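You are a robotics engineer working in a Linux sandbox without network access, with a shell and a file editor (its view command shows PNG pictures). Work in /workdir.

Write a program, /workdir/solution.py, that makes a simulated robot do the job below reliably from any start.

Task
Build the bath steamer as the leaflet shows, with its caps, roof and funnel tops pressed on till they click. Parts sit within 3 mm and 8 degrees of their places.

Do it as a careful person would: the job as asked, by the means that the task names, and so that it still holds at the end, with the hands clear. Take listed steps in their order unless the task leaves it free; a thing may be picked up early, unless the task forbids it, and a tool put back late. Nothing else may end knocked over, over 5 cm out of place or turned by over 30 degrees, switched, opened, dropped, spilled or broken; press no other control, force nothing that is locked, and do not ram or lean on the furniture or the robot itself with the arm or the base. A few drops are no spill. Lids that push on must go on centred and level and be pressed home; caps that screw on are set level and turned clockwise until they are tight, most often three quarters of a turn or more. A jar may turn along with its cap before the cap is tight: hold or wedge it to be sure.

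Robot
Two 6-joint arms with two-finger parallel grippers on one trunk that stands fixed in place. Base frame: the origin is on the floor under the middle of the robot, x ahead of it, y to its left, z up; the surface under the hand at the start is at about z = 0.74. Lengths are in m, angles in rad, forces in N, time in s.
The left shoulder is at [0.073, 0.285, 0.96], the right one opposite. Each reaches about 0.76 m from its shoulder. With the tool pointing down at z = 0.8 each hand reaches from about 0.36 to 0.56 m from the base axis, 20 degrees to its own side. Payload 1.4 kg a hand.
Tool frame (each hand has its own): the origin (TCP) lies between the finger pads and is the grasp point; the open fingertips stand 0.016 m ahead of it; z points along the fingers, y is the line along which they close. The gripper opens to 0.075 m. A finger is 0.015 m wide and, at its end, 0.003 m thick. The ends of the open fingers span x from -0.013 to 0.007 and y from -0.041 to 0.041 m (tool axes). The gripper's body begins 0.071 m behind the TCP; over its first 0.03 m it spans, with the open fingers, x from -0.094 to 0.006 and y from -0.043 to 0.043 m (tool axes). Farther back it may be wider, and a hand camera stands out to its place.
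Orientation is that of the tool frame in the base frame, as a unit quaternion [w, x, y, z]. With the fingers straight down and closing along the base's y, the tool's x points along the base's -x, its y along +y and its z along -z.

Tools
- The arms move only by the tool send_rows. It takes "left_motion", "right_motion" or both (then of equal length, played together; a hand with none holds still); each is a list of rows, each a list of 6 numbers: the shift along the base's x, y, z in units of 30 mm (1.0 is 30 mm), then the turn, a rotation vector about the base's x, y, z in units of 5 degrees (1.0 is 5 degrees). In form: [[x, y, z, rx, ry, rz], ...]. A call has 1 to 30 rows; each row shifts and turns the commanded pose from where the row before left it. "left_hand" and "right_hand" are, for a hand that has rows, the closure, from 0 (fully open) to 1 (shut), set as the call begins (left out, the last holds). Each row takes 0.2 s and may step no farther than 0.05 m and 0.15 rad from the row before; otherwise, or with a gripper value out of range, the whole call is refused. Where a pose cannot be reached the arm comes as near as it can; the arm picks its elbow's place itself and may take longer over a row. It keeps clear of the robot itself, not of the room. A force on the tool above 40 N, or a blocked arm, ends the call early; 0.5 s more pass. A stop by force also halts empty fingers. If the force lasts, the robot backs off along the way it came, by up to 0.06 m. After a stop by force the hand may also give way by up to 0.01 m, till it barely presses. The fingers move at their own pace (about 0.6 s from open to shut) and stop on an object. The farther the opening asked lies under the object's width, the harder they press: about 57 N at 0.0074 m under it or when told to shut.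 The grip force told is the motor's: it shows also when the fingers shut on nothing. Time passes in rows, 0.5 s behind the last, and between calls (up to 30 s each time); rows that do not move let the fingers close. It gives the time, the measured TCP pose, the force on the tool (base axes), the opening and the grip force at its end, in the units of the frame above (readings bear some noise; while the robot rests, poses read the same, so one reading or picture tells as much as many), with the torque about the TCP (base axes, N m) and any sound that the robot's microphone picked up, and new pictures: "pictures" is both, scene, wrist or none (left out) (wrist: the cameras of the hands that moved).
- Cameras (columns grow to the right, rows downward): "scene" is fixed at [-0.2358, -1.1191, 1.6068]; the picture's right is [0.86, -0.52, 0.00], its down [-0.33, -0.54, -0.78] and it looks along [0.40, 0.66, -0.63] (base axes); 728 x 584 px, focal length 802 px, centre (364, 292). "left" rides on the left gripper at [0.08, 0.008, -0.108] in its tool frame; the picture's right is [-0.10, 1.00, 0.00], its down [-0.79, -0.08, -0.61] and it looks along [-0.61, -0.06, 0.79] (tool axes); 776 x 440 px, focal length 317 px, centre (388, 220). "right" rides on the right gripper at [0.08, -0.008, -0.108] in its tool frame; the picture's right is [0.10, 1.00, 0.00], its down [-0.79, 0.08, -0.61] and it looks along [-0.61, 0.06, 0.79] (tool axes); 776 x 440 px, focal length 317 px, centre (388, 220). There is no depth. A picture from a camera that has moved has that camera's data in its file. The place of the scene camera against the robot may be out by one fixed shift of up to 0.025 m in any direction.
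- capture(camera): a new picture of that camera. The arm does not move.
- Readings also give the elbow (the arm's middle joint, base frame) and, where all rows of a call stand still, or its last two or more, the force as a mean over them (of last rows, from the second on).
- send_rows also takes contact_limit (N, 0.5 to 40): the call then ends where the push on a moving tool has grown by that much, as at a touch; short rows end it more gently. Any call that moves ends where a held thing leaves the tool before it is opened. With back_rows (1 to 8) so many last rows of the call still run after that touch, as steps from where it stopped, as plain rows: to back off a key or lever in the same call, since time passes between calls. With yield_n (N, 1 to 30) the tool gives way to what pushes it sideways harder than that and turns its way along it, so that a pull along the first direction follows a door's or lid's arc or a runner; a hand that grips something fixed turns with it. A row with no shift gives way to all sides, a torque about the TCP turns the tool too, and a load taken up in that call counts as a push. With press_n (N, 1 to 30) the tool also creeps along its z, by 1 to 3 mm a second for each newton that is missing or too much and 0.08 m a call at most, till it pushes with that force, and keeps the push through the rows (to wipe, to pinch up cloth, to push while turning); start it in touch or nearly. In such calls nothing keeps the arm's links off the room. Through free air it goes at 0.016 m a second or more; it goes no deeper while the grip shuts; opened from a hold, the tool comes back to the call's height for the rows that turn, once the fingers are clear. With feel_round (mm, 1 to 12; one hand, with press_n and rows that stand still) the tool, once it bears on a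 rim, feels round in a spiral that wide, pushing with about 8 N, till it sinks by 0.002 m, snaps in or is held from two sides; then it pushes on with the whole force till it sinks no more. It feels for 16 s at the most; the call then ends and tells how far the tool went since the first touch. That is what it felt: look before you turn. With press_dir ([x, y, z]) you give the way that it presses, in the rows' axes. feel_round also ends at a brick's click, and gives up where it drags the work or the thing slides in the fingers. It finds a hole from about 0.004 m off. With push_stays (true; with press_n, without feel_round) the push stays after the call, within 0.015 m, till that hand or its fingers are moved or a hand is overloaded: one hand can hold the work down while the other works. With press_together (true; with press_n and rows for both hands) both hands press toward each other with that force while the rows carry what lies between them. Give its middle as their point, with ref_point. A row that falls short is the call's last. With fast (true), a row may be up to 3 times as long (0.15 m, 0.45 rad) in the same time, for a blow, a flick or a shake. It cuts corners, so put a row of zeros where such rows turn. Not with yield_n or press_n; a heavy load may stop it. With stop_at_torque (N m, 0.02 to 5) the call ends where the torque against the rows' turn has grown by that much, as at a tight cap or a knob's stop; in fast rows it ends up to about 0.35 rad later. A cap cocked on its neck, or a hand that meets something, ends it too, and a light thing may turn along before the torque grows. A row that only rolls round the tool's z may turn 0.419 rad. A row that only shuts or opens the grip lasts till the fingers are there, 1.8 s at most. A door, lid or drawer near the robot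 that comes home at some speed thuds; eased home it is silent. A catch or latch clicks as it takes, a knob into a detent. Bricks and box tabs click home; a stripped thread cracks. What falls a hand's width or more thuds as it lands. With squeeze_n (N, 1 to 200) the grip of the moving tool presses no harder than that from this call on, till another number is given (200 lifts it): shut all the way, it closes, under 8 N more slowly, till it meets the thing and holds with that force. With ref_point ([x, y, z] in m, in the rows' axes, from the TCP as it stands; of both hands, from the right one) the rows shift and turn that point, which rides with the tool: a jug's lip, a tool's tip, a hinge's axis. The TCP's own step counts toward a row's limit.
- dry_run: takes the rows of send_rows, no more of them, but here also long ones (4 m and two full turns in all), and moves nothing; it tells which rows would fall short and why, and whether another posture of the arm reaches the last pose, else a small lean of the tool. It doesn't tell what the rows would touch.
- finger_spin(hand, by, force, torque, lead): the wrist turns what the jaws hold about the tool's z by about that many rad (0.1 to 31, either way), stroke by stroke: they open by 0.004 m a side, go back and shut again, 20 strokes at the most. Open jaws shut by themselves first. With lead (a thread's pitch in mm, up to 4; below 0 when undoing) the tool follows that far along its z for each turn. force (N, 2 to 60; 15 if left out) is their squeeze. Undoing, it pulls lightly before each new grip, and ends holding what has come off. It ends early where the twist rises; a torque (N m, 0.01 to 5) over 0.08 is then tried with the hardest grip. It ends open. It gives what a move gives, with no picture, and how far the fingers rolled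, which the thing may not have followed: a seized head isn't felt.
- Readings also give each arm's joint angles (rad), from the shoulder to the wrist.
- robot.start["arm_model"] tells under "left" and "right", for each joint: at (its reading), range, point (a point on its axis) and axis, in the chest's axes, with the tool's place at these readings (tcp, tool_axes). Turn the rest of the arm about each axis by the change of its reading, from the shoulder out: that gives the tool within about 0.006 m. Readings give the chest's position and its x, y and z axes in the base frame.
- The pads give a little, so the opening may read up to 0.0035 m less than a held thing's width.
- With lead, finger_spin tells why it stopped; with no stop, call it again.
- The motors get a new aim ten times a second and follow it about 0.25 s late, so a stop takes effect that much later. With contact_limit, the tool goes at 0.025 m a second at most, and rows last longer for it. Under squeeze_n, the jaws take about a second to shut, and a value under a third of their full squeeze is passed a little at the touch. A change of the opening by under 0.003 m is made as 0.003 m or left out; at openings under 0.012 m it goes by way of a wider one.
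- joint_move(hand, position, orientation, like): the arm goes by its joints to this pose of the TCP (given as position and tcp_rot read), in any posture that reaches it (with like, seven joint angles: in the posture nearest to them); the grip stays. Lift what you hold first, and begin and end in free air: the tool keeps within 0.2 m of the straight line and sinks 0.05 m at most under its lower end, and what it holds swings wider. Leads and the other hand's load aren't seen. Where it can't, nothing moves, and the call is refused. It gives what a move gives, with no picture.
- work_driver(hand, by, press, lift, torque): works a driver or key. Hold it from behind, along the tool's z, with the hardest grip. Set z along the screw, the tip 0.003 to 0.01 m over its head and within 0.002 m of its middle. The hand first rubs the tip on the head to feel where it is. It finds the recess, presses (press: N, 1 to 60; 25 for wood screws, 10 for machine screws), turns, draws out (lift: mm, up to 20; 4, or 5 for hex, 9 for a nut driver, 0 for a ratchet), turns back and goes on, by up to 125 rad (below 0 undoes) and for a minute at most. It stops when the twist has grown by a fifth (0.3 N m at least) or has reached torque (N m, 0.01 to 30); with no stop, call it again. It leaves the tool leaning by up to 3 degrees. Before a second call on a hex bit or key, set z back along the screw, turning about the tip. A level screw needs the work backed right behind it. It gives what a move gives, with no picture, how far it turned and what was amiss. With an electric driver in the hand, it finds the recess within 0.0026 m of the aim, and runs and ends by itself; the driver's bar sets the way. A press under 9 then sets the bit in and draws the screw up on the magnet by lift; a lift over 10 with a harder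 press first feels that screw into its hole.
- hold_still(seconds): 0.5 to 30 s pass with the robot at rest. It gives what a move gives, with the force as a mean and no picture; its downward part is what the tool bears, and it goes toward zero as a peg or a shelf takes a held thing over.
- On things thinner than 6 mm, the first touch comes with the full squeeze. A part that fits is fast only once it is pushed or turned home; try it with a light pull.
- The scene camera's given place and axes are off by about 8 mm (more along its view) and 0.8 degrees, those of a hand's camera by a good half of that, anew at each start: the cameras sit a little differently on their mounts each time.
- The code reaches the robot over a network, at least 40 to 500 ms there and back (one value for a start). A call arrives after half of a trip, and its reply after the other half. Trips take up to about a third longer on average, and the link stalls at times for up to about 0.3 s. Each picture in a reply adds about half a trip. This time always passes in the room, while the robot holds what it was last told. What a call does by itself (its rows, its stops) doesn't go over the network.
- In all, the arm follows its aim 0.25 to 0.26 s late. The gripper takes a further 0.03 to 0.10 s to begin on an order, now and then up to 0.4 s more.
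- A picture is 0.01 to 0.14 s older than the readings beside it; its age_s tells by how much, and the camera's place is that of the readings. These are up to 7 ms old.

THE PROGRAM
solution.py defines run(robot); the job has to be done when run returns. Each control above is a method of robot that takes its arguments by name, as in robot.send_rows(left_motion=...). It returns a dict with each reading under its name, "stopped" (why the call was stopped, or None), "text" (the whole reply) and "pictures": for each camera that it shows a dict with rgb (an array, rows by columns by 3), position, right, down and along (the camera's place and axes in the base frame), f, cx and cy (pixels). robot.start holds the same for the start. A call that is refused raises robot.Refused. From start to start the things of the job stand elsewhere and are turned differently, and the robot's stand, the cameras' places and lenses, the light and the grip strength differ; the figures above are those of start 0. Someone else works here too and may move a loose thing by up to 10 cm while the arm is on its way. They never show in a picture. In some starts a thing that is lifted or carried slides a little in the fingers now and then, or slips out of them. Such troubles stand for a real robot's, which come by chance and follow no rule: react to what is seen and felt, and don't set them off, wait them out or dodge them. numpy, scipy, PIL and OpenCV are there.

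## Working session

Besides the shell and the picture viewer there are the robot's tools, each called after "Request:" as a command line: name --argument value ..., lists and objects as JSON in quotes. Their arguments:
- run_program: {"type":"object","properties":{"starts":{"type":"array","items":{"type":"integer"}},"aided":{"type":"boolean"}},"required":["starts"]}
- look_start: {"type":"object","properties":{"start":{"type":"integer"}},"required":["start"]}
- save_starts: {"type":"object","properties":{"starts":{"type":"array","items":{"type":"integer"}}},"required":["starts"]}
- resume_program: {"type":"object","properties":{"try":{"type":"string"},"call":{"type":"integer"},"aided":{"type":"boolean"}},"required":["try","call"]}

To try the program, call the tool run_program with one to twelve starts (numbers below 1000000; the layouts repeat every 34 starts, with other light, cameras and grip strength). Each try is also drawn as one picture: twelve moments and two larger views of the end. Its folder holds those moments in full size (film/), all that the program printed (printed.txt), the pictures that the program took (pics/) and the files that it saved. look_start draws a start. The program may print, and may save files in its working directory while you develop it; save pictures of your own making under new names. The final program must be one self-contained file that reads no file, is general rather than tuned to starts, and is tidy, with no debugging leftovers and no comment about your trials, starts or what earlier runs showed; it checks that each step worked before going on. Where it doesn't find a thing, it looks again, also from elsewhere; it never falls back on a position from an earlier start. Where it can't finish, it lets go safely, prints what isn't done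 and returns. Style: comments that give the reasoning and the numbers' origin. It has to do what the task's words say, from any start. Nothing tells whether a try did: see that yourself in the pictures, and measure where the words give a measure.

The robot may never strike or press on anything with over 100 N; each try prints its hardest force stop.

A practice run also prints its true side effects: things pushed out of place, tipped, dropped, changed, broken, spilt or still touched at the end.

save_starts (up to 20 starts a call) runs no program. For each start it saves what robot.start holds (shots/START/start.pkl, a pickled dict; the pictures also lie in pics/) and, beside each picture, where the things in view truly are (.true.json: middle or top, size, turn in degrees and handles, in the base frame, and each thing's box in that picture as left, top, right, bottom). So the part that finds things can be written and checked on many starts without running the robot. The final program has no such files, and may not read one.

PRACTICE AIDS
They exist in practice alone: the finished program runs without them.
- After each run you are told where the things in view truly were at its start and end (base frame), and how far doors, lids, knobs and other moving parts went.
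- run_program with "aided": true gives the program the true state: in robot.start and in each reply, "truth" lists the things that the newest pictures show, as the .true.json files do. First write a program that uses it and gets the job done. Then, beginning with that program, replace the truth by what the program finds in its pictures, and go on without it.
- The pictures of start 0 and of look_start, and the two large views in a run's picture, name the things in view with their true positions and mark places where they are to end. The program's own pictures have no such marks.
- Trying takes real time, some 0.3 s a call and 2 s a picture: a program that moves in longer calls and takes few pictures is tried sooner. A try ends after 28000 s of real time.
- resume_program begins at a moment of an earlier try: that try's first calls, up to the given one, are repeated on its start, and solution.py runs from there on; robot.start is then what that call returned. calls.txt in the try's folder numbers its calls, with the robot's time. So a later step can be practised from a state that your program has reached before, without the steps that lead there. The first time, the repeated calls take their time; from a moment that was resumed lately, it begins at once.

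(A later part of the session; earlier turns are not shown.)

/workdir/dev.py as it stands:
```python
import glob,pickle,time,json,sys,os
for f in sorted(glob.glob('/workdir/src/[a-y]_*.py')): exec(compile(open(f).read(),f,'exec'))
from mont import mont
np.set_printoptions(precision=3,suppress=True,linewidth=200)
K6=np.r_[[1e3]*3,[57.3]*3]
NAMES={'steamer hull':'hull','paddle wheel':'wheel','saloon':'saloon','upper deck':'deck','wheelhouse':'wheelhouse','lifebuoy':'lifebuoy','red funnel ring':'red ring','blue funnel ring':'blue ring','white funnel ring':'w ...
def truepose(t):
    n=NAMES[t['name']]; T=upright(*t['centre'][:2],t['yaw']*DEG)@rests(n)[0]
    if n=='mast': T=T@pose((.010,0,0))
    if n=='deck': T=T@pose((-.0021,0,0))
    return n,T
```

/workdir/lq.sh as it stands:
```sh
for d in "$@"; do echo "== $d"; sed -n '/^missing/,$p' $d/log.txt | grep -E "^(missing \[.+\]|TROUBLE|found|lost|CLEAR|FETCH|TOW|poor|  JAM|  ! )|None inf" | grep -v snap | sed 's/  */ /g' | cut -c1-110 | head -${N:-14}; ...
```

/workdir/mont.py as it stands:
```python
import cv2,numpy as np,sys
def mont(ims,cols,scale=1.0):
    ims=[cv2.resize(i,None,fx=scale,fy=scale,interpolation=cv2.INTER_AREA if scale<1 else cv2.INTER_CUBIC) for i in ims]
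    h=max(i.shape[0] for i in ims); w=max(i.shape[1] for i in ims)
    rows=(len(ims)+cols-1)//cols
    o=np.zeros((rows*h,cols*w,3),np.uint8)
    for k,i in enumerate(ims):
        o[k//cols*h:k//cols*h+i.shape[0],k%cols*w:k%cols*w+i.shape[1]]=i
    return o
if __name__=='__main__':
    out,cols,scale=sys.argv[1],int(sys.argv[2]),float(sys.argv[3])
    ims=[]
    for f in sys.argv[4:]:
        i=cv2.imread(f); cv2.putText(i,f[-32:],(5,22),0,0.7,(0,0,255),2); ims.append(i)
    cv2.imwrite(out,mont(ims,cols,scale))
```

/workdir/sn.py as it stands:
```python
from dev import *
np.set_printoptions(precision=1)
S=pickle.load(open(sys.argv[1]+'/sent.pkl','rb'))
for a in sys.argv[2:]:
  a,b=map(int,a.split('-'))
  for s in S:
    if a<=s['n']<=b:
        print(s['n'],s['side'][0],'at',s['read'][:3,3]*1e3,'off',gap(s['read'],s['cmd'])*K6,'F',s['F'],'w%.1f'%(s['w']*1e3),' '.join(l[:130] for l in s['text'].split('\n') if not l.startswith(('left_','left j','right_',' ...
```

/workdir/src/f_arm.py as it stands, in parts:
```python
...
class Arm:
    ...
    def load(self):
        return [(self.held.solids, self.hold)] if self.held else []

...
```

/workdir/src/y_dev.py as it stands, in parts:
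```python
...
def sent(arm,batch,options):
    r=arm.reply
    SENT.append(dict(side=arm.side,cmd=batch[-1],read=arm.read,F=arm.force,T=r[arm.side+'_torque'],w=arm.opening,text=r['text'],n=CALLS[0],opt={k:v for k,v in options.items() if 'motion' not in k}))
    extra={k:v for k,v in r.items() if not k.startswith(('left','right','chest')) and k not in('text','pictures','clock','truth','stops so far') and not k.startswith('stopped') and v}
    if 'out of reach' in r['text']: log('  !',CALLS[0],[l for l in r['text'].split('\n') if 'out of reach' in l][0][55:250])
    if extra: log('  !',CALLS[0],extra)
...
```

Request:
run_program --starts '[203,208,92,213,214,215,216,217,218,219,220,221]'

```text
start 203: the program ran to its end; ended at 1147 s after 614 calls; force stops 0; side effects: none; picture: runs/037_start203/film.png
truly, at the start (base frame, m): steamer hull middle [0.553, -0.208, 0.806], turned -90.0 degrees; paddle wheel middle [0.504, 0.05, 0.766], turned 172.0 degrees; saloon middle [0.623, 0.293, 0.755], turned -132.0 degrees; upper deck middle [0.397, 0.001, 0.753], turned 77.0 degrees; wheelhouse middle [0.375, -0.428, 0.757], turned -15.0 degrees; lifebuoy middle [0.5, -0.429, 0.745], turned 2.0 degrees; red funnel ring middle [0.415, -0.153, 0.748], turned -38.0 degrees; blue funnel ring middle [0.463, -0.575, 0.748], turned -22.0 degrees; white funnel ring middle [0.705, -0.353, 0.748], turned -107.0 degrees; white funnel ring middle [0.377, -0.306, 0.748], turned -110.0 degrees; blue funnel ring middle [0.452, -0.355, 0.748], turned -6.0 degrees; red funnel ring middle [0.56, -0.428, 0.748], turned 23.0 degrees; toy captain middle [0.44, -0.228, 0.763], turned -153.0 degrees; toy sailor middle [0.473, -0.18, 0.763], turned -13.0 degrees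; mast middle [0.585, -0.497, 0.788], turned -20.0 degrees; bearing cap middle [0.666, -0.058, 0.746], turned 51.0 degrees
truly, at the end (base frame, m): steamer hull middle [0.547, -0.202, 0.806], turned -98.0 degrees; paddle wheel middle [0.568, -0.053, 0.78], turned 82.0 degrees; saloon middle [0.551, -0.174, 0.791], turned 82.0 degrees; upper deck middle [0.551, -0.177, 0.819], turned -97.0 degrees; wheelhouse middle [0.543, -0.24, 0.832], turned -162.0 degrees; lifebuoy middle [0.558, -0.111, 0.82], turned -109.0 degrees; red funnel ring middle [0.554, -0.149, 0.823], turned 43.0 degrees; white funnel ring middle [0.548, -0.199, 0.839], turned -119.0 degrees; white funnel ring middle [0.555, -0.149, 0.839], turned 167.0 degrees; blue funnel ring middle [0.555, -0.149, 0.855], turned 97.0 degrees; red funnel ring middle [0.548, -0.199, 0.855], turned 1.0 degrees; toy captain middle [0.512, -0.291, 0.799], turned -175.0 degrees; toy sailor middle [0.558, -0.296, 0.799], turned -72.0 degrees; mast middle [0.53, -0.324, 0.824], turned -98.0 degrees; bearing cap middle [0.53, -0.047, 0.792], turned 21.0 degrees; bearing cap middle [0.605, -0.058, 0.792], turned -94.0 degrees
Setback: the cap isn't where it was.

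start 208: the program ran to its end; ended at 1119 s after 538 calls; force stops 0; side effects: none; picture: runs/037_start208/film.png
truly, at the start (base frame, m): steamer hull middle [0.403, -0.058, 0.806], turned -90.0 degrees; paddle wheel middle [0.415, 0.198, 0.766], turned -12.0 degrees; saloon middle [0.545, 0.038, 0.755], turned 56.0 degrees; upper deck middle [0.309, 0.243, 0.753], turned -105.0 degrees; wheelhouse middle [0.241, -0.166, 0.757], turned -178.0 degrees; lifebuoy middle [0.313, -0.172, 0.745], turned 154.0 degrees; red funnel ring middle [0.595, -0.381, 0.748], turned 147.0 degrees; blue funnel ring middle [0.312, -0.265, 0.748], turned -8.0 degrees; white funnel ring middle [0.289, -0.095, 0.748], turned -49.0 degrees; white funnel ring middle [0.409, -0.322, 0.748], turned -26.0 degrees; blue funnel ring middle [0.305, -0.431, 0.748], turned 105.0 degrees; red funnel ring middle [0.234, -0.348, 0.748], turned 0.0 degrees; toy captain middle [0.506, -0.252, 0.763], turned -168.0 degrees; toy sailor middle [0.244, -0.228, 0.763], turned 48.0 degrees; mast middle [0.229, -0.398, 0.788], turned -151.0 degrees; bearing cap middle [0.531, 0.167, 0.746], turned -100.0 degrees
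truly, at the end (base frame, m): steamer hull middle [0.41, -0.081, 0.806], turned -90.0 degrees; paddle wheel middle [0.408, 0.069, 0.78], turned -90.0 degrees; saloon middle [0.41, -0.054, 0.791], turned 90.0 degrees; upper deck middle [0.41, -0.056, 0.819], turned -90.0 degrees; wheelhouse middle [0.41, -0.12, 0.832], turned 25.0 degrees; lifebuoy middle [0.411, 0.01, 0.82], turned -109.0 degrees; red funnel ring middle [0.41, -0.078, 0.855], turned 108.0 degrees; blue funnel ring middle [0.41, -0.028, 0.855], turned 39.0 degrees; white funnel ring middle [0.41, -0.028, 0.839], turned -21.0 degrees; white funnel ring middle [0.41, -0.078, 0.839], turned 169.0 degrees; blue funnel ring middle [0.41, -0.078, 0.823], turned -109.0 degrees; red funnel ring middle [0.41, -0.028, 0.823], turned -51.0 degrees; toy captain middle [0.388, -0.173, 0.799], turned 64.0 degrees; toy sailor middle [0.433, -0.174, 0.799], turned 19.0 degrees; mast middle [0.41, -0.205, 0.824], turned -89.0 degrees; bearing cap middle [0.371, 0.069, 0.792], turned 5.0 degrees
Setback: the deck slipped out of the fingers.
Setback: the lifebuoy slipped out of the fingers.

start 92: the program ran to its end; ended at 1002 s after 531 calls; force stops 0; side effects: none; picture: runs/037_start92/film.png
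truly, at the start (base frame, m): steamer hull middle [0.503, -0.158, 0.806], turned -90.0 degrees; paddle wheel middle [0.4, 0.275, 0.766], turned 13.0 degrees; saloon middle [0.634, 0.043, 0.755], turned -58.0 degrees; upper deck middle [0.371, 0.115, 0.753], turned 94.0 degrees; wheelhouse middle [0.408, -0.073, 0.757], turned 140.0 degrees; lifebuoy middle [0.407, -0.246, 0.745], turned 59.0 degrees; red funnel ring middle [0.514, -0.449, 0.748], turned 13.0 degrees; blue funnel ring middle [0.629, -0.305, 0.748], turned 177.0 degrees; white funnel ring middle [0.589, -0.192, 0.748], turned -27.0 degrees; white funnel ring middle [0.606, -0.395, 0.748], turned 40.0 degrees; blue funnel ring middle [0.408, -0.135, 0.748], turned -114.0 degrees; red funnel ring middle [0.671, -0.369, 0.748], turned 171.0 degrees; toy captain middle [0.44, -0.498, 0.763], turned 53.0 degrees; toy sailor middle [0.391, -0.338, 0.763], turned -154.0 degrees; mast middle [0.332, -0.266, 0.788], turned -83.0 degrees; bearing cap middle [0.592, 0.219, 0.746], turned 71.0 degrees
truly, at the end (base frame, m): steamer hull middle [0.5, -0.157, 0.806], turned -93.0 degrees; paddle wheel middle [0.51, -0.007, 0.78], turned -93.0 degrees; saloon middle [0.502, -0.13, 0.791], turned -93.0 degrees; upper deck middle [0.502, -0.132, 0.819], turned -94.0 degrees; wheelhouse middle [0.497, -0.195, 0.832], turned -38.0 degrees; lifebuoy middle [0.507, -0.065, 0.82], turned 60.0 degrees; red funnel ring middle [0.504, -0.104, 0.823], turned 138.0 degrees; blue funnel ring middle [0.504, -0.104, 0.855], turned 143.0 degrees; white funnel ring middle [0.504, -0.104, 0.839], turned -57.0 degrees; white funnel ring middle [0.5, -0.153, 0.839], turned 72.0 degrees; blue funnel ring middle [0.5, -0.154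, 0.823], turned 143.0 degrees; red funnel ring middle [0.5, -0.154, 0.855], turned 159.0 degrees; toy captain middle [0.473, -0.247, 0.799], turned 56.0 degrees; toy sailor middle [0.518, -0.25, 0.799], turned -131.0 degrees; mast middle [0.493, -0.28, 0.824], turned -91.0 degrees; bearing cap middle [0.471, -0.004, 0.792], turned -108.0 degrees

start 213: the program ran to its end; ended at 1227 s after 527 calls; force stops 0; side effects: none; picture: runs/037_start213/film.png
truly, at the start (base frame, m): steamer hull middle [0.397, -0.253, 0.806], turned -91.0 degrees; paddle wheel middle [0.296, 0.057, 0.766], turned -176.0 degrees; saloon middle [0.492, 0.062, 0.755], turned -43.0 degrees; upper deck middle [0.331, 0.244, 0.753], turned -76.0 degrees; wheelhouse middle [0.249, -0.399, 0.757], turned -35.0 degrees; lifebuoy middle [0.311, -0.205, 0.745], turned -89.0 degrees; red funnel ring middle [0.399, -0.564, 0.748], turned -178.0 degrees; blue funnel ring middle [0.317, -0.535, 0.748], turned 161.0 degrees; white funnel ring middle [0.209, -0.54, 0.748], turned -137.0 degrees; white funnel ring middle [0.405, -0.517, 0.748], turned 69.0 degrees; blue funnel ring middle [0.507, -0.196, 0.748], turned -68.0 degrees; red funnel ring middle [0.57, -0.465, 0.748], turned -118.0 degrees; toy captain middle [0.22, -0.643, 0.763], turned 83.0 degrees; toy sailor middle [0.292, -0.153, 0.763], turned 106.0 degrees; mast middle [0.323, -0.464, 0.788], turned 77.0 degrees; bearing cap middle [0.225, 0.132, 0.746], turned 45.0 degrees
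truly, at the end (base frame, m): steamer hull middle [0.399, -0.252, 0.806], turned -92.0 degrees; paddle wheel middle [0.403, -0.101, 0.78], turned -92.0 degrees; saloon middle [0.4, -0.223, 0.791], turned 89.0 degrees; upper deck middle [0.399, -0.227, 0.819], turned -92.0 degrees; wheelhouse middle [0.397, -0.29, 0.832], turned 168.0 degrees; lifebuoy middle [0.402, -0.16, 0.82], turned 98.0 degrees; blue funnel ring middle [0.399, -0.249, 0.823], turned 53.0 degrees; red funnel ring middle [0.398, -0.248, 0.855], turned -2.0 degrees; toy captain middle [0.374, -0.344, 0.799], turned 115.0 degrees; toy sailor middle [0.419, -0.345, 0.799], turned 3.0 degrees; mast middle [0.396, -0.374, 0.824], turned -91.0 degrees; bearing cap middle [0.365, -0.1, 0.792], turned -35.0 degrees; wheelhouse roof middle [0.397, -0.29, 0.851], turned 92.0 degrees; funnel top middle [0.4, -0.199, 0.872], turned 145.0 degrees

start 214: the program ran to its end; ended at 1480 s after 696 calls; force stops 0; side effects: none; picture: runs/037_start214/film.png
truly, at the start (base frame, m): steamer hull middle [0.563, -0.098, 0.806], turned 41.0 degrees; paddle wheel middle [0.481, 0.292, 0.766], turned 137.0 degrees; saloon middle [0.67, 0.223, 0.755], turned -176.0 degrees; upper deck middle [0.436, 0.166, 0.753], turned 178.0 degrees; wheelhouse middle [0.434, 0.091, 0.757], turned -143.0 degrees; lifebuoy middle [0.423, -0.283, 0.745], turned -24.0 degrees; red funnel ring middle [0.367, -0.095, 0.748], turned -71.0 degrees; blue funnel ring middle [0.647, -0.445, 0.748], turned 53.0 degrees; white funnel ring middle [0.679, -0.303, 0.748], turned -126.0 degrees; white funnel ring middle [0.352, -0.188, 0.748], turned -128.0 degrees; blue funnel ring middle [0.351, -0.267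, 0.748], turned 26.0 degrees; red funnel ring middle [0.421, -0.426, 0.748], turned -29.0 degrees; toy captain middle [0.332, 0.083, 0.763], turned -21.0 degrees; toy sailor middle [0.496, -0.545, 0.763], turned 55.0 degrees; mast middle [0.389, -0.354, 0.788], turned 50.0 degrees; bearing cap middle [0.393, 0.237, 0.746], turned -162.0 degrees
truly, at the end (base frame, m): steamer hull middle [0.449, -0.005, 0.806], turned 71.0 degrees; paddle wheel middle [0.402, -0.149, 0.78], turned -109.0 degrees; saloon middle [0.44, -0.032, 0.791], turned -109.0 degrees; upper deck middle [0.441, -0.029, 0.819], turned 70.0 degrees; wheelhouse middle [0.463, 0.031, 0.832], turned -59.0 degrees; lifebuoy middle [0.419, -0.091, 0.82], turned 2.0 degrees; red funnel ring middle [0.432, -0.056, 0.823], turned -125.0 degrees; blue funnel ring middle [0.431, -0.056, 0.855], turned 109.0 degrees; white funnel ring middle [0.448, -0.008, 0.839], turned -105.0 degrees; white funnel ring middle [0.432, -0.055, 0.839], turned -20.0 degrees; red funnel ring middle [0.448, -0.009, 0.855], turned -60.0 degrees; toy captain middle [0.5, 0.074, 0.799], turned -117.0 degrees; toy sailor middle [0.457, 0.089, 0.799], turned 142.0 degrees; mast middle [0.488, 0.111, 0.824], turned 70.0 degrees; bearing cap middle [0.364, -0.136, 0.792], turned -89.0 degrees; bearing cap middle [0.436, -0.161, 0.792], turned 175.0 degrees
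Setback: the blue ring isn't where it was.

start 215: the program ran to its end; ended at 1132 s after 533 calls; force stops 0; side effects: none; picture: runs/037_start215/film.png
truly, at the start (base frame, m): steamer hull middle [0.403, -0.158, 0.806], turned -90.0 degrees; paddle wheel middle [0.386, 0.251, 0.766], turned 135.0 degrees; saloon middle [0.704, 0.091, 0.755], turned -153.0 degrees; upper deck middle [0.271, 0.108, 0.753], turned -79.0 degrees; wheelhouse middle [0.507, -0.294, 0.757], turned -141.0 degrees; lifebuoy middle [0.526, 0.018, 0.745], turned 109.0 degrees; red funnel ring middle [0.209, -0.089, 0.748], turned 154.0 degrees; blue funnel ring middle [0.216, -0.577, 0.748], turned 169.0 degrees; white funnel ring middle [0.553, -0.089, 0.748], turned -92.0 degrees; white funnel ring middle [0.36, -0.36, 0.748], turned -104.0 degrees; blue funnel ring middle [0.321, -0.074, 0.748], turned -90.0 degrees; red funnel ring middle [0.369, -0.438, 0.748], turned 87.0 degrees; toy captain middle [0.265, -0.133, 0.763], turned 42.0 degrees; toy sailor middle [0.539, -0.198, 0.763], turned -33.0 degrees; mast middle [0.441, -0.449, 0.788], turned 135.0 degrees; bearing cap middle [0.289, 0.248, 0.746], turned 65.0 degrees
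truly, at the end (base frame, m): steamer hull middle [0.403, -0.157, 0.806], turned -90.0 degrees; paddle wheel middle [0.403, -0.007, 0.78], turned 90.0 degrees; saloon middle [0.403, -0.128, 0.791], turned -91.0 degrees; upper deck middle [0.403, -0.132, 0.819], turned -91.0 degrees; wheelhouse middle [0.402, -0.195, 0.832], turned -118.0 degrees; lifebuoy middle [0.404, -0.066, 0.82], turned 7.0 degrees; red funnel ring middle [0.403, -0.153, 0.855], turned 21.0 degrees; white funnel ring middle [0.403, -0.154, 0.839], turned -60.0 degrees; white funnel ring middle [0.403, -0.103, 0.839], turned -105.0 degrees; blue funnel ring middle [0.403, -0.103, 0.855], turned -135.0 degrees; red funnel ring middle [0.404, -0.103, 0.823], turned 171.0 degrees; toy captain middle [0.379, -0.249, 0.799], turned -47.0 degrees; toy sailor middle [0.426, -0.249, 0.799], turned -138.0 degrees; mast middle [0.403, -0.279, 0.824], turned -90.0 degrees; bearing cap middle [0.441, -0.006, 0.792], turned 160.0 degrees; bearing cap middle [0.365, -0.006, 0.792], turned 77.0 degrees

start 216: the program ran to its end; ended at 1155 s after 504 calls; force stops 0; side effects: none; picture: runs/037_start216/film.png
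truly, at the start (base frame, m): steamer hull middle [0.404, -0.191, 0.806], turned -90.0 degrees; paddle wheel middle [0.326, 0.128, 0.766], turned -143.0 degrees; saloon middle [0.369, 0.277, 0.755], turned -2.0 degrees; upper deck middle [0.499, 0.082, 0.753], turned -90.0 degrees; wheelhouse middle [0.526, -0.194, 0.757], turned 141.0 degrees; lifebuoy middle [0.499, -0.095, 0.745], turned -108.0 degrees; red funnel ring middle [0.519, -0.485, 0.748], turned 35.0 degrees; blue funnel ring middle [0.267, -0.601, 0.748], turned 66.0 degrees; white funnel ring middle [0.35, -0.422, 0.748], turned 99.0 degrees; white funnel ring middle [0.291, -0.26, 0.748], turned -74.0 degrees; blue funnel ring middle [0.308, -0.489, 0.748], turned -124.0 degrees; red funnel ring middle [0.418, -0.489, 0.748], turned -161.0 degrees; toy captain middle [0.198, -0.104, 0.763], turned -64.0 degrees; toy sailor middle [0.491, -0.414, 0.763], turned 166.0 degrees; mast middle [0.561, -0.259, 0.788], turned -116.0 degrees; bearing cap middle [0.226, 0.042, 0.746], turned -101.0 degrees
truly, at the end (base frame, m): steamer hull middle [0.402, -0.191, 0.806], turned -91.0 degrees; saloon middle [0.402, -0.164, 0.791], turned -91.0 degrees; wheelhouse middle [0.4, -0.229, 0.832], turned -48.0 degrees; blue funnel ring middle [0.403, -0.188, 0.823], turned -103.0 degrees; white funnel ring middle [0.403, -0.188, 0.839], turned 25.0 degrees; white funnel ring middle [0.404, -0.138, 0.839], turned 100.0 degrees; blue funnel ring middle [0.403, -0.138, 0.855], turned 74.0 degrees; red funnel ring middle [0.404, -0.138, 0.823], turned -76.0 degrees; toy captain middle [0.377, -0.284, 0.799], turned 65.0 degrees; toy sailor middle [0.422, -0.283, 0.799], turned -109.0 degrees; mast middle [0.399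, -0.315, 0.824], turned -91.0 degrees; wheelhouse roof middle [0.4, -0.229, 0.851], turned -112.0 degrees; funnel top middle [0.404, -0.138, 0.872], turned -134.0 degrees; funnel top middle [0.402, -0.188, 0.872], turned -120.0 degrees

start 217: the program ran to its end; ended at 1086 s after 525 calls; force stops 0; side effects: none; picture: runs/037_start217/film.png
truly, at the start (base frame, m): steamer hull middle [0.412, -0.157, 0.806], turned -92.0 degrees; paddle wheel middle [0.435, 0.245, 0.766], turned 78.0 degrees; saloon middle [0.555, 0.068, 0.755], turned 86.0 degrees; upper deck middle [0.345, 0.116, 0.753], turned -159.0 degrees; wheelhouse middle [0.479, 0.072, 0.757], turned -135.0 degrees; lifebuoy middle [0.271, -0.07, 0.745], turned -38.0 degrees; red funnel ring middle [0.424, -0.526, 0.748], turned 50.0 degrees; blue funnel ring middle [0.557, -0.202, 0.748], turned 27.0 degrees; white funnel ring middle [0.294, -0.582, 0.748], turned 80.0 degrees; white funnel ring middle [0.506, -0.363, 0.748], turned 113.0 degrees; blue funnel ring middle [0.274, -0.133, 0.748], turned 31.0 degrees; red funnel ring middle [0.259, -0.433, 0.748], turned 67.0 degrees; toy captain middle [0.332, -0.438, 0.763], turned -127.0 degrees; toy sailor middle [0.231, -0.232, 0.763], turned -107.0 degrees; mast middle [0.588, -0.334, 0.788], turned 57.0 degrees; bearing cap middle [0.479, 0.143, 0.746], turned -63.0 degrees
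truly, at the end (base frame, m): steamer hull middle [0.412, -0.156, 0.806], turned -92.0 degrees; paddle wheel middle [0.418, -0.006, 0.78], turned 88.0 degrees; saloon middle [0.413, -0.128, 0.791], turned 88.0 degrees; upper deck middle [0.413, -0.131, 0.819], turned -90.0 degrees; wheelhouse middle [0.413, -0.195, 0.832], turned -88.0 degrees; lifebuoy middle [0.414, -0.065, 0.82], turned 18.0 degrees; red funnel ring middle [0.413, -0.154, 0.855], turned -153.0 degrees; blue funnel ring middle [0.413, -0.103, 0.855], turned 25.0 degrees; white funnel ring middle [0.414, -0.104, 0.839], turned -111.0 degrees; white funnel ring middle [0.412, -0.153, 0.839], turned -7.0 degrees; blue funnel ring middle [0.413, -0.154, 0.823], turned 132.0 degrees; red funnel ring middle [0.414, -0.104, 0.823], turned -112.0 degrees; toy captain middle [0.386, -0.247, 0.799], turned -78.0 degrees; toy sailor middle [0.432, -0.249, 0.799], turned -4.0 degrees; mast middle [0.407, -0.28, 0.824], turned -91.0 degrees; bearing cap middle [0.379, -0.004, 0.792], turned 48.0 degrees

start 218: the program ran to its end; ended at 1215 s after 497 calls; force stops 0; side effects: none; picture: runs/037_start218/film.png
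truly, at the start (base frame, m): steamer hull middle [0.405, -0.052, 0.806], turned -94.0 degrees; paddle wheel middle [0.371, 0.379, 0.766], turned -33.0 degrees; saloon middle [0.527, 0.191, 0.755], turned 101.0 degrees; upper deck middle [0.323, 0.233, 0.753], turned -150.0 degrees; wheelhouse middle [0.25, -0.21, 0.757], turned -65.0 degrees; lifebuoy middle [0.277, 0.003, 0.745], turned -99.0 degrees; red funnel ring middle [0.464, -0.268, 0.748], turned -9.0 degrees; blue funnel ring middle [0.277, -0.13, 0.748], turned 136.0 degrees; white funnel ring middle [0.465, -0.389, 0.748], turned 42.0 degrees; white funnel ring middle [0.517, -0.364, 0.748], turned -90.0 degrees; blue funnel ring middle [0.537, -0.083, 0.748], turned -140.0 degrees; red funnel ring middle [0.271, -0.508, 0.748], turned -17.0 degrees; toy captain middle [0.512, -0.225, 0.763], turned -128.0 degrees; toy sailor middle [0.256, -0.376, 0.763], turned -84.0 degrees; mast middle [0.322, -0.365, 0.788], turned 84.0 degrees; bearing cap middle [0.44, 0.285, 0.746], turned 90.0 degrees
truly, at the end (base frame, m): steamer hull middle [0.405, -0.051, 0.806], turned -94.0 degrees; paddle wheel middle [0.417, 0.1, 0.78], turned -94.0 degrees; saloon middle [0.408, -0.022, 0.791], turned 86.0 degrees; upper deck middle [0.408, -0.026, 0.819], turned -94.0 degrees; wheelhouse middle [0.403, -0.089, 0.832], turned -91.0 degrees; lifebuoy middle [0.413, 0.04, 0.82], turned 89.0 degrees; red funnel ring middle [0.406, -0.047, 0.855], turned -43.0 degrees; white funnel ring middle [0.406, -0.047, 0.839], turned -36.0 degrees; white funnel ring middle [0.409, 0.003, 0.839], turned 28.0 degrees; blue funnel ring middle [0.409, 0.002, 0.855], turned 145.0 degrees; red funnel ring middle [0.41, 0.003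, 0.823], turned 137.0 degrees; toy captain middle [0.375, -0.14, 0.799], turned 112.0 degrees; toy sailor middle [0.422, -0.144, 0.799], turned 34.0 degrees; mast middle [0.396, -0.173, 0.824], turned -93.0 degrees; bearing cap middle [0.379, 0.103, 0.792], turned -178.0 degrees; bearing cap middle [0.455, 0.097, 0.792], turned -159.0 degrees

start 219: the program ran to its end; ended at 1370 s after 586 calls; force stops 0; side effects: none; picture: runs/037_start219/film.png
truly, at the start (base frame, m): steamer hull middle [0.468, -0.147, 0.806], turned -94.0 degrees; paddle wheel middle [0.5, 0.096, 0.766], turned -93.0 degrees; saloon middle [0.469, 0.247, 0.755], turned 161.0 degrees; upper deck middle [0.267, 0.239, 0.753], turned -87.0 degrees; wheelhouse middle [0.317, -0.04, 0.757], turned 129.0 degrees; lifebuoy middle [0.312, -0.117, 0.745], turned -92.0 degrees; red funnel ring middle [0.331, -0.514, 0.748], turned 51.0 degrees; blue funnel ring middle [0.338, -0.437, 0.748], turned 120.0 degrees; white funnel ring middle [0.333, -0.22, 0.748], turned 87.0 degrees; white funnel ring middle [0.592, -0.449, 0.748], turned 162.0 degrees; blue funnel ring middle [0.584, -0.185, 0.748], turned -99.0 degrees; red funnel ring middle [0.273, -0.197, 0.748], turned -44.0 degrees; toy captain middle [0.464, -0.432, 0.763], turned 81.0 degrees; toy sailor middle [0.466, -0.497, 0.763], turned 65.0 degrees; mast middle [0.377, -0.378, 0.788], turned -145.0 degrees; bearing cap middle [0.305, 0.104, 0.746], turned -11.0 degrees
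truly, at the end (base frame, m): steamer hull middle [0.467, -0.144, 0.806], turned -96.0 degrees; paddle wheel middle [0.484, 0.006, 0.78], turned -96.0 degrees; saloon middle [0.47, -0.116, 0.791], turned -95.0 degrees; upper deck middle [0.47, -0.119, 0.819], turned -95.0 degrees; wheelhouse middle [0.464, -0.183, 0.832], turned -95.0 degrees; lifebuoy middle [0.476, -0.053, 0.82], turned -47.0 degrees; red funnel ring middle [0.467, -0.141, 0.855], turned 43.0 degrees; white funnel ring middle [0.472, -0.091, 0.839], turned -130.0 degrees; white funnel ring middle [0.468, -0.142, 0.839], turned 165.0 degrees; blue funnel ring middle [0.472, -0.091, 0.855], turned -152.0 degrees; red funnel ring middle [0.472, -0.092, 0.823], turned 90.0 degrees; toy captain middle [0.435, -0.234, 0.799], turned 132.0 degrees; toy sailor middle [0.481, -0.238, 0.799], turned 32.0 degrees; mast middle [0.454, -0.267, 0.824], turned -96.0 degrees; bearing cap middle [0.521, 0.002, 0.792], turned -61.0 degrees; bearing cap middle [0.445, 0.01, 0.792], turned 178.0 degrees
Setback: the funnel top slipped out of the fingers.
Setback: the roof slipped out of the fingers.
Setback: the roof slipped out of the fingers.

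start 220: the program ran to its end; ended at 1147 s after 539 calls; force stops 0; side effects: none; picture: runs/037_start220/film.png
truly, at the start (base frame, m): steamer hull middle [0.378, -0.199, 0.806], turned -92.0 degrees; paddle wheel middle [0.63, 0.162, 0.766], turned 13.0 degrees; saloon middle [0.485, 0.192, 0.755], turned -84.0 degrees; upper deck middle [0.314, 0.19, 0.753], turned -23.0 degrees; wheelhouse middle [0.225, -0.039, 0.757], turned -68.0 degrees; lifebuoy middle [0.38, 0.072, 0.745], turned -120.0 degrees; red funnel ring middle [0.22, -0.434, 0.748], turned -74.0 degrees; blue funnel ring middle [0.312, -0.538, 0.748], turned -91.0 degrees; white funnel ring middle [0.475, -0.345, 0.748], turned 127.0 degrees; white funnel ring middle [0.566, -0.397, 0.748], turned -96.0 degrees; blue funnel ring middle [0.208, -0.358, 0.748], turned -74.0 degrees; red funnel ring middle [0.525, -0.257, 0.748], turned 152.0 degrees; toy captain middle [0.277, -0.313, 0.763], turned -88.0 degrees; toy sailor middle [0.363, -0.512, 0.763], turned -60.0 degrees; mast middle [0.435, -0.569, 0.788], turned 28.0 degrees; bearing cap middle [0.318, 0.029, 0.746], turned -37.0 degrees
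truly, at the end (base frame, m): steamer hull middle [0.371, -0.203, 0.806], turned -96.0 degrees; paddle wheel middle [0.387, -0.053, 0.78], turned -96.0 degrees; saloon middle [0.374, -0.175, 0.791], turned -96.0 degrees; upper deck middle [0.374, -0.178, 0.819], turned -96.0 degrees; wheelhouse middle [0.368, -0.24, 0.832], turned 176.0 degrees; lifebuoy middle [0.381, -0.111, 0.82], turned 22.0 degrees; white funnel ring middle [0.372, -0.199, 0.839], turned 12.0 degrees; red funnel ring middle [0.376, -0.149, 0.823], turned 157.0 degrees; toy captain middle [0.339, -0.292, 0.799], turned -35.0 degrees; toy sailor middle [0.385, -0.297, 0.799], turned 71.0 degrees; mast middle [0.358, -0.325, 0.824], turned -96.0 degrees; bearing cap middle [0.425, -0.057, 0.792], turned -171.0 degrees; funnel top middle [0.371, -0.2, 0.872], turned 35.0 degrees; funnel top middle [0.377, -0.15, 0.872], turned -178.0 degrees
Setback: the right hand has come down on something.
Setback: the captain isn't where it was.
Setback: the captain isn't where it was.

start 221: the program ran to its end; ended at 1091 s after 533 calls; force stops 0; side effects: none; picture: runs/037_start221/film.png
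truly, at the start (base frame, m): steamer hull middle [0.402, -0.071, 0.806], turned -89.0 degrees; paddle wheel middle [0.421, 0.228, 0.766], turned 38.0 degrees; saloon middle [0.57, 0.153, 0.755], turned -115.0 degrees; upper deck middle [0.244, 0.055, 0.753], turned -94.0 degrees; wheelhouse middle [0.293, -0.164, 0.757], turned -93.0 degrees; lifebuoy middle [0.44, -0.313, 0.745], turned 101.0 degrees; red funnel ring middle [0.195, -0.441, 0.748], turned 130.0 degrees; blue funnel ring middle [0.225, -0.175, 0.748], turned 94.0 degrees; white funnel ring middle [0.501, -0.072, 0.748], turned 64.0 degrees; white funnel ring middle [0.511, -0.483, 0.748], turned -116.0 degrees; blue funnel ring middle [0.308, -0.563, 0.748], turned -33.0 degrees; red funnel ring middle [0.368, -0.3, 0.748], turned -97.0 degrees; toy captain middle [0.225, -0.119, 0.763], turned -25.0 degrees; toy sailor middle [0.375, -0.552, 0.763], turned -17.0 degrees; mast middle [0.387, -0.417, 0.788], turned -156.0 degrees; bearing cap middle [0.299, 0.267, 0.746], turned -19.0 degrees
truly, at the end (base frame, m): steamer hull middle [0.402, -0.069, 0.806], turned -89.0 degrees; paddle wheel middle [0.4, 0.082, 0.78], turned -89.0 degrees; saloon middle [0.402, -0.04, 0.791], turned -89.0 degrees; upper deck middle [0.402, -0.043, 0.819], turned -88.0 degrees; wheelhouse middle [0.404, -0.107, 0.832], turned -133.0 degrees; lifebuoy middle [0.399, 0.023, 0.82], turned 144.0 degrees; red funnel ring middle [0.401, -0.065, 0.855], turned -98.0 degrees; blue funnel ring middle [0.401, -0.015, 0.855], turned -40.0 degrees; white funnel ring middle [0.401, -0.015, 0.839], turned 2.0 degrees; white funnel ring middle [0.402, -0.065, 0.839], turned 103.0 degrees; blue funnel ring middle [0.402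, -0.065, 0.823], turned 147.0 degrees; red funnel ring middle [0.401, -0.015, 0.823], turned 43.0 degrees; toy captain middle [0.38, -0.161, 0.799], turned 54.0 degrees; toy sailor middle [0.425, -0.16, 0.799], turned 139.0 degrees; mast middle [0.403, -0.191, 0.824], turned -89.0 degrees; bearing cap middle [0.438, 0.083, 0.792], turned -97.0 degrees
Setback: the funnel top isn't where it was.
```

```bash
cd /workdir && cp -r src src_bak7 && ./lq.sh runs/037_*; for d in runs/037_*; do echo -n "$(basename $d) snaps $(grep -c snap $d/log.txt) jams $(grep -c JAM $d/log.txt) resettle $(grep -c resettle $d/log.txt); "; done
```

```text
== runs/037_start203
lost cap
TROUBLE 99 the cap isn't where it was
found cap 0.93 [ 664.7 -151. 740. ] 1.00
== runs/037_start208
TROUBLE 130 the deck slipped out of the fingers
found deck 0.95 [302.7 251.3 740. ] 1.00
 ! 451 {'heard': 'thud'}
TROUBLE 451 the lifebuoy slipped out of the fingers
found lifebuoy 0.69 [ 305.6 -185.4 740. ] 1.00
== runs/037_start213
== runs/037_start214
 JAM 262
lost blue ring
TROUBLE 331 the blue ring isn't where it was
found blue ring 0.93 [ 602.7 -379.7 740. ] 1.00
TOW mast 12.41 4.91 [45, 45]
== runs/037_start215
== runs/037_start216
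== runs/037_start217
== runs/037_start218
== runs/037_start219
 ! 348 {'heard': 'thud'}
TROUBLE 348 the funnel top slipped out of the fingers
found funnel top 0.85 [ 554.8 -400.3 740. ] 1.00
 ! 433 {'heard': 'thud'}
TROUBLE 433 the roof slipped out of the fingers
found roof 0.61 [290.6 40.3 740. ] 1.00
TROUBLE 443 the roof slipped out of the fingers
found roof 0.67 [288.6 40.8 740. ] 1.00
== runs/037_start220
TROUBLE 502 the right hand has come down on something
TROUBLE 510 the captain isn't where it was
TROUBLE 512 the captain isn't where it was
== runs/037_start221
missing [red ring]
found red ring 0.75 [ 189.9 -441.1 740. ] 1.00
lost funnel top
found funnel top 0.88 [ 499.7 -603.8 740. ] 1.00
lost funnel top
TROUBLE 344 the funnel top isn't where it was
found funnel top 0.88 [ 500.7 -604.5 740. ] 1.00
== runs/037_start92
037_start203 snaps 5 jams 0 resettle 13; 037_start208 snaps 5 jams 0 resettle 8; 037_start213 snaps 5 jams 0 resettle 2; 037_start214 snaps 5 jams 1 resettle 10; 037_start215 snaps 5 jams 0 resettle 12; 037_start216 snaps 5 jams 0 resettle 5; 037_start217 snaps 5 jams 0 resettle 11; 037_start218 snaps 5 jams 0 resettle 2; 037_start219 snaps 5 jams 0 resettle 8; 037_start220 snaps 5 jams 0 resettle 2; 037_start221 snaps 5 jams 0 resettle 8; 037_start92 snaps 5 jams 0 resettle 7; 
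```

```bash
cd /workdir && sed -n '/^sailor/,$p' runs/037_start220/log.txt | grep -v "^  h \|deck votes" | cut -c1-130 | head -60; python3 sn.py runs/037_start220 497-503 | cut -c1-170
```

```text
sailor right 0.91 True call 463 [-8, -8]
  at [-0.8  0.2 -1.  -0.1 -0.1  0.3] [-2.1  0.8  0.7]
  width 18.50 19.40 [-2.1  1.8  0.4]
  hold 0.80 [1.2 0.  0.1 0.1 0.5 0. ]
  hold 0.70 [ 0.  -0.   0.   0.1  0.3  0. ]
  hold 0.83 [ 0.2  0.  -0.  -0.   0.3 -0. ]
  sits [ 0.1 -0.   0.3 -0.1  0.  -0.1] 0
inspect mast [-0.4 -0.2 -0.1 -0.   0.1  0.1] 0
inspect sailor [ 0.4 -0.3  0.  -0.3 -0.   0. ] 0
captain right 3.16 True call 490 [34, 34]
  at [ 0.3  0.1 -0.5  0.3  0.   0.3] [-0.3 -0.1  0.7]
  width 18.50 19.40 [-0.3 -0.9  0.7]
  hold 0.15 [ 1.2 -0.1  0.2 -0.2 -0.   0.1]
TURNED 12.00
  look 499 captain:0.15 sailor:0.47
  hold 0.11 [-1.  -0.2 -0.2 -0.   0.1  0. ]
shifted funnel top [-6.4 -2.9 -0.4  0.1 -0.  -0.3]
  look 500 captain:0.11
TROUBLE 502 the right hand has come down on something
  hold 0.14 [-0.8 -0.1 -0.2 -0.1  0.1  0. ]
  look 503 captain:0.14
  hold 0.14 [-0.2 -0.3 -0.   0.   0.  -0. ]
  look 504 captain:0.14
  sits [-1.1 12.5  0.2 -0.1 -0.   4.9] 0
captain right 3.03 True call 508 [28, 28]
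shifted mast [-5.4  0.6  0.1 -0.1 -0.3 -0.4]
shifted sailor [ 3.3 -1.5  0.2  0.1 -0.  -0. ]
shifted captain [ 9.9  0.6  0.6  0.2 -0.2  0.1]
shifted funnel top [-3.5  2.4  2.1  0.2  0.1 -0.1]
TROUBLE 510 the captain isn't where it was
shifted captain [-3.7 -1.6  0.4 -0.1 -0.   0.6]
captain right 3.06 True call 511 [28, 28]
shifted captain [-23.6  -4.5   1.   -0.2   0.   -1.2]
TROUBLE 512 the captain isn't where it was
captain right 3.07 True call 513 [28, 28]
  at [0.  0.  0.3 0.1 0.1 0.2] [-0.6 -0.3  0. ]
  width 18.50 19.40 [ 0.3 -1.4  2. ]
  hold 0.58 [ 0.4  0.1  0.5 -0.2 -0.2  0.1]
shifted hull [-6.7 -4.  -0.8 -0.1 -0.  -3.1]
TURNED 4.00
  hold 0.55 [-0.3  0.   0.2 -0.1 -0.3  0. ]
  hold 0.51 [ 0.1 -0.1  0.1  0.1  0.2 -0. ]
  look 532 captain:0.51
  sits [ 0.7  0.6  0.5 -0.  -0.   0.1] 0
inspect mast [-0.6 -0.1 -0.3  0.3  0.   0.6] 0
inspect captain [ 0.4 -0.9 -0.1 -0.  -0.5  0. ] 0
inspect sailor [ 0.2 -0.1 -0.1  0.1  0.4 -0. ] 0
real 1960.15 cpu 207.21 calls 539
497 r at [ 274.  -302.3  770.5] off [-0.5 -0.1  0.2  0.2  0.2  0.3] F [-0.3 -0.9  0.7] w18.5 
498 r at [ 274.  -302.5  794.9] off [-0.4 -0.2 -0.3  0.2  0.2  0.3] F [-0.2  0.2 -2.4] w17.5 
499 r at [ 345.7 -287.1  883.8] off [ 0.6 -1.5  0.7 -0.3  0.2 -0.2] F [-0.4  0.7 -0.7] w17.5 
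500 r at [ 346.1 -286.1  835.3] off [ 0.2 -0.7  2.3 -0.1 -0.1  0.2] F [-1.8 -0.6  6.5] w17.5 
501 r at [ 346.  -287.8  834.3] off [ 5.6  1.1  5.3 -0.  -1.1 -0. ] F [-3.8  3.  14.1] w17.5 
502 r at [ 350.4 -289.4  833.8] off [13.7  0.1 10.5 -0.3 -3.2  0.3] F [-5.2  3.8 20.2] w17.5 
503 r at [ 329.4 -289.5  856.9] off [-0.1  0.1 -0.3 -0.3  0.1  0.3] F [ 0.8  0.2 -1.6] w17.5 
```

```bash
cd /workdir && sed -n '/TROUBLE 433/,/^mast/p' runs/037_start219/log.txt | grep -v "^  [hp] \|deck votes" | cut -c1-130 | head -30; echo; grep -n -B3 -A3 "lost funnel" runs/037_start221/log.txt | cut -c1-130
```

```text
TROUBLE 433 the roof slipped out of the fingers
found roof 0.61 [290.6  40.3 740. ] 1.00
roof right 0.78 True call 434 [0, 0]
  at [ 0.1  0.1  0.1 -0.3 -0.1 -0.2] [-0.7 -0.1  1.2]
  width 40.70 41.80 [-0.1  0.   0.9]
TROUBLE 443 the roof slipped out of the fingers
found roof 0.67 [288.6  40.8 740. ] 1.00
roof right 0.81 True call 444 [8, 8]
  at [-0.1 -1.  -0.5  0.   0.1  0.1] [-1.2 -1.7  1.2]
  width 40.50 41.80 [-1.8 -1.7  0.4]
  hold 0.89 [-0.1  0.1  0.1  0.1 -0.  -0. ]
  hold 0.84 [-0.1  0.   0.1  0.  -0.1 -0. ]
  look 455 saloon:0.53
  resettle [ 0.8 -0.6  0.9] [-0.3 -0.2  0.8]
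  resettle [ 0.6 -0.8  2.8] [-0.2  0.2  1.5]
  ! 475 {'heard': 'snap'}
  sits [-0.1  1.   0.6 -0.1 -0.1  0.7] 0
mast right 0.66 True call 478 [15, 15]

243-funnel top right 0.42 True call 341 [8, 8]
244-TURNED 304.00
245-  look 343 funnel top:0.00
246:lost funnel top
247-found funnel top 0.88 [ 499.7 -603.8  740. ] 1.00
248-  look 344 funnel top:0.00
249:lost funnel top
250-TROUBLE 344 the funnel top isn't where it was
251-found funnel top 0.88 [ 500.7 -604.5  740. ] 1.00
252-funnel top right 0.89 True call 345 [15, 15]
```

```bash
cd /workdir && ls runs/037_start220/l0[45][09]*.jpg | tail -12 | xargs -n1 basename | paste -s; python3 mont.py /tmp/m.jpg 2 0.5 runs/037_start220/l0492.jpg runs/037_start220/l0499.jpg runs/037_start220/l0504.jpg runs/037_start220/l0508.jpg runs/037_start220/l0510.jpg runs/037_start220/l0512.jpg
```

```text
l0409.jpg	l0490.jpg	l0491.jpg	l0492.jpg	l0499.jpg	l0500.jpg	l0503.jpg	l0504.jpg	l0508.jpg	l0509.jpg
```

View /tmp/m.jpg

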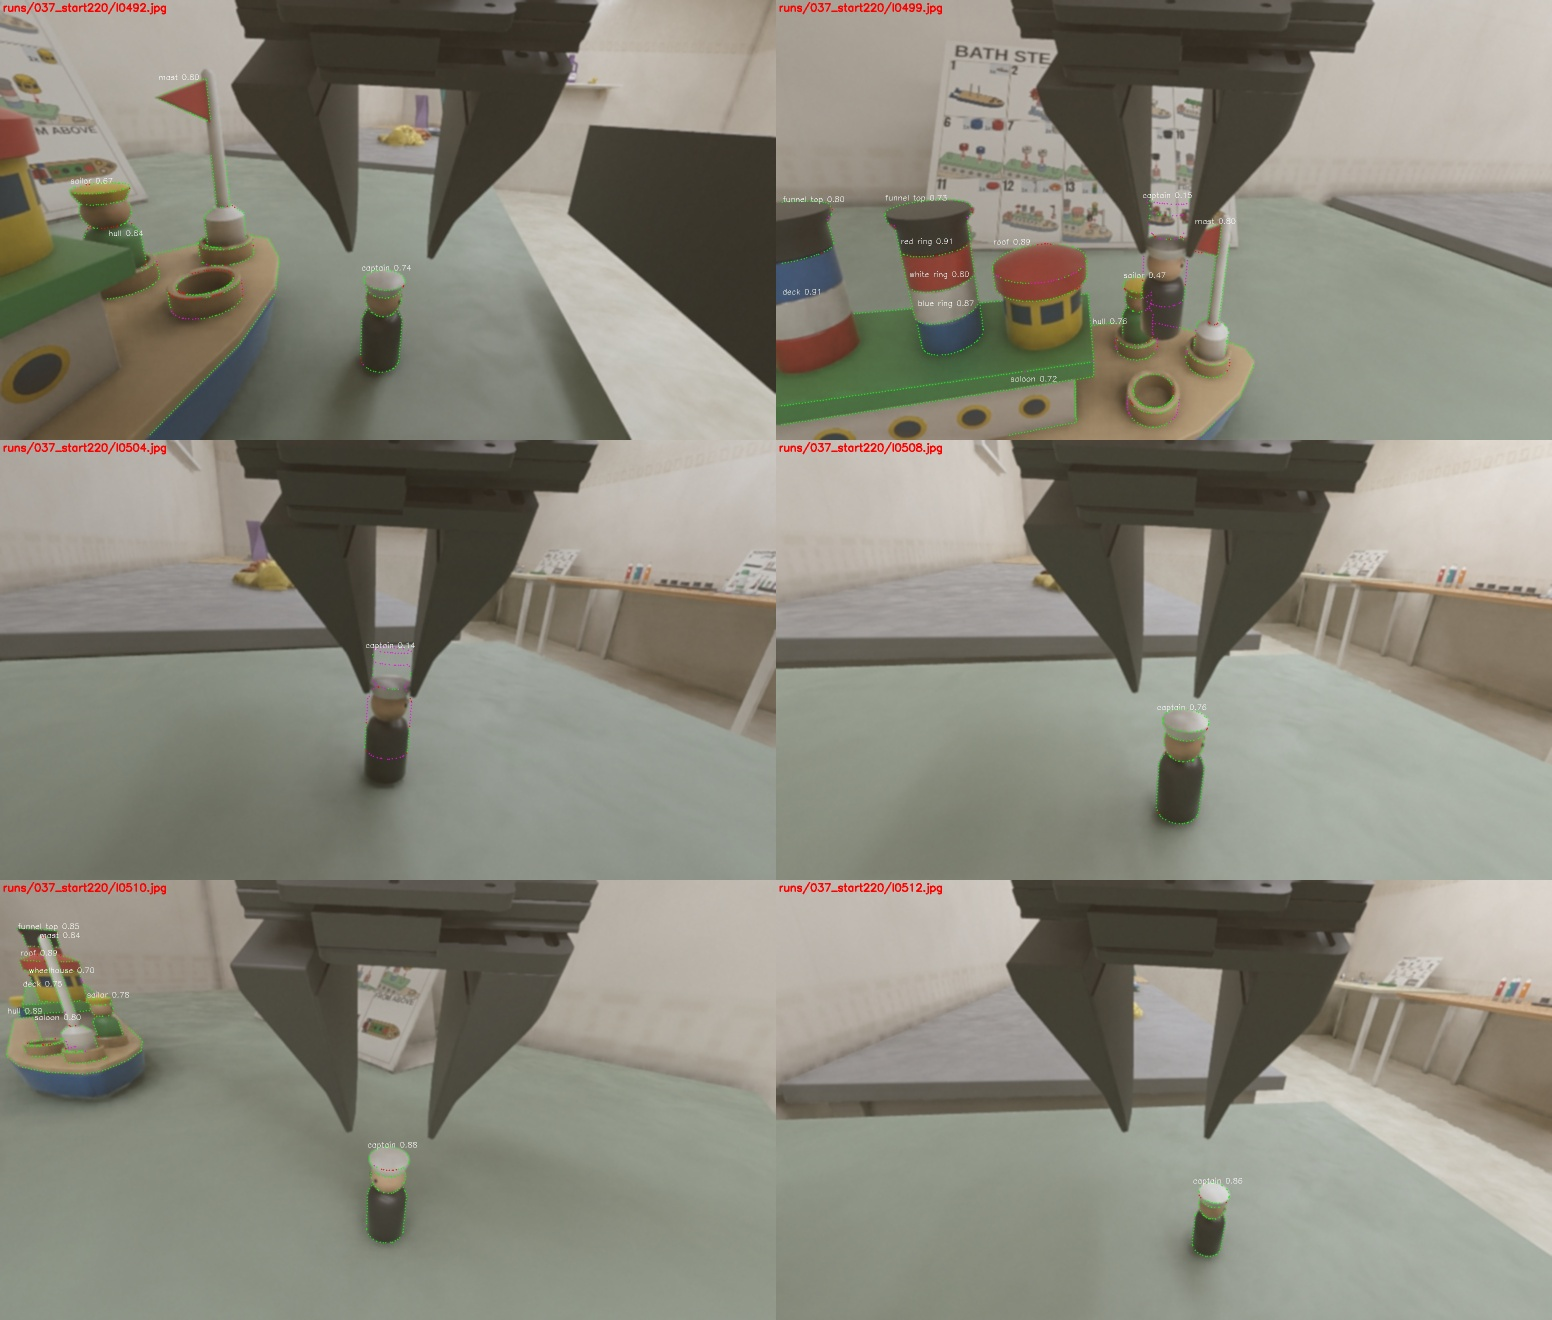

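```bash
cd /workdir && cat rep.py && cat > t52.py <<'E'
import pickle,glob,numpy as np
out=[]
for f in sorted(glob.glob('runs/0[23][0-9]_*/sent.pkl')):
    S=pickle.load(open(f,'rb')); w0=None
    for s in S:
        h=s['opt'].get(s['side']+'_hand')
        if h is not None:
            if w0 is not None and w0>.004: out.append((dev,f.split('/')[1],n0,nd,w0))
            w0=s['w'] if h==1 else None; dev=0; n0=nd=s['n']
        elif w0 is not None:
            d=s['w']-w0
            if abs(d)>abs(dev): dev=d; nd=s['n']
d=np.array([o[0] for o in out])*1e3
print(len(d),np.histogram(d,[-99,-5,-2,-1,-.65,-.45,-.25,.25,.45,.65,1,2,99])[0])
for o in out:
    if abs(o[0])>.00065: print(o[1],o[2],o[3],'w%.1f d%.1f'%(o[4]*1e3,o[0]*1e3),end='; ')
E
python3 t52.py
```

```text
from dev import *
from PIL import Image
def world_at(d,call):
    cs=sorted(f for f in glob.glob(d+'/c[0-9]*.pkl') if int(f[-8:-4])<=call); c=pickle.load(open(cs[-1],'rb'))
    W=World(); restore(W,c); return W,c
def pic_calls(d):
    out={}; n=0
    for l in open(d+'/calls.txt'):
        pass
    S=pickle.load(open(d+'/sent.pkl','rb'))
    js=[(f,json.load(open(f))) for f in sorted(glob.glob(d+'/pics/*.json')) if 'true' not in f and 'scene' not in f]
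    k=0
    for s in S:
        if s['opt'].get('pictures')=='wrist':
            p=(s['read']@MOUNTS[s['side']])[:3,3]
            for j in range(k,len(js)):
                if s['side'] in js[j][0] and norm(np.array(js[j][1]['position'])-p)<6e-3:
                    out[s['n']]=(js[j][0],js[j][1],s); k=j+1; break
    return out
def look_at(W,c,P,call):
    f,j,s=P[call]; pic=dict(j); pic['rgb']=np.array(Image.open(f[:-5]+'.png').convert('RGB'))
    return Look(W,s['side'],(pic,s['read'],s['w']),c['arms'][s['side']][0])
def thing(W,k,i=0): return [t for t in W.things if t.kind==k][i]
1926 [  19    0    0    1    0   34 1857    8    1    2    4    0]
020_start5 434 435 w5.3 d1.4; 020_start5 454 456 w30.5 d-30.5; 023_start15 112 114 w51.5 d-51.5; 024_start21 133 135 w21.8 d-21.8; 024_start30 50 51 w21.6 d-21.6; 026_start35 224 226 w15.6 d-15.6; 027_start66 491 493 w17.5 d-17.5; 027_start72 95 97 w51.4 d-51.4; 027_start72 379 381 w40.5 d-40.5; 027_start72 555 557 w18.3 d-18.3; 032_start57 305 307 w23.1 d-23.1; 032_start73 191 192 w51.5 d-51.5; 032_start77 123 125 w51.5 d-51.5; 032_start80 73 75 w21.3 d-21.3; 032_start80 83 84 w21.3 d1.1; 033_start86 473 474 w18.2 d1.6; 034_start202 276 277 w23.0 d1.1; 034_start204 172 173 w23.6 d0.7; 034_start204 351 353 w27.2 d-27.2; 037_start208 128 130 w56.7 d-56.7; 037_start208 449 451 w29.9 d-29.9; 037_start214 672 673 w17.3 d0.7; 037_start219 346 348 w27.4 d-27.4; 037_start219 431 433 w40.7 d-40.7; 037_start219 441 443 w40.7 d-40.7; 037_start220 497 498 w18.5 d-1.0; 
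```

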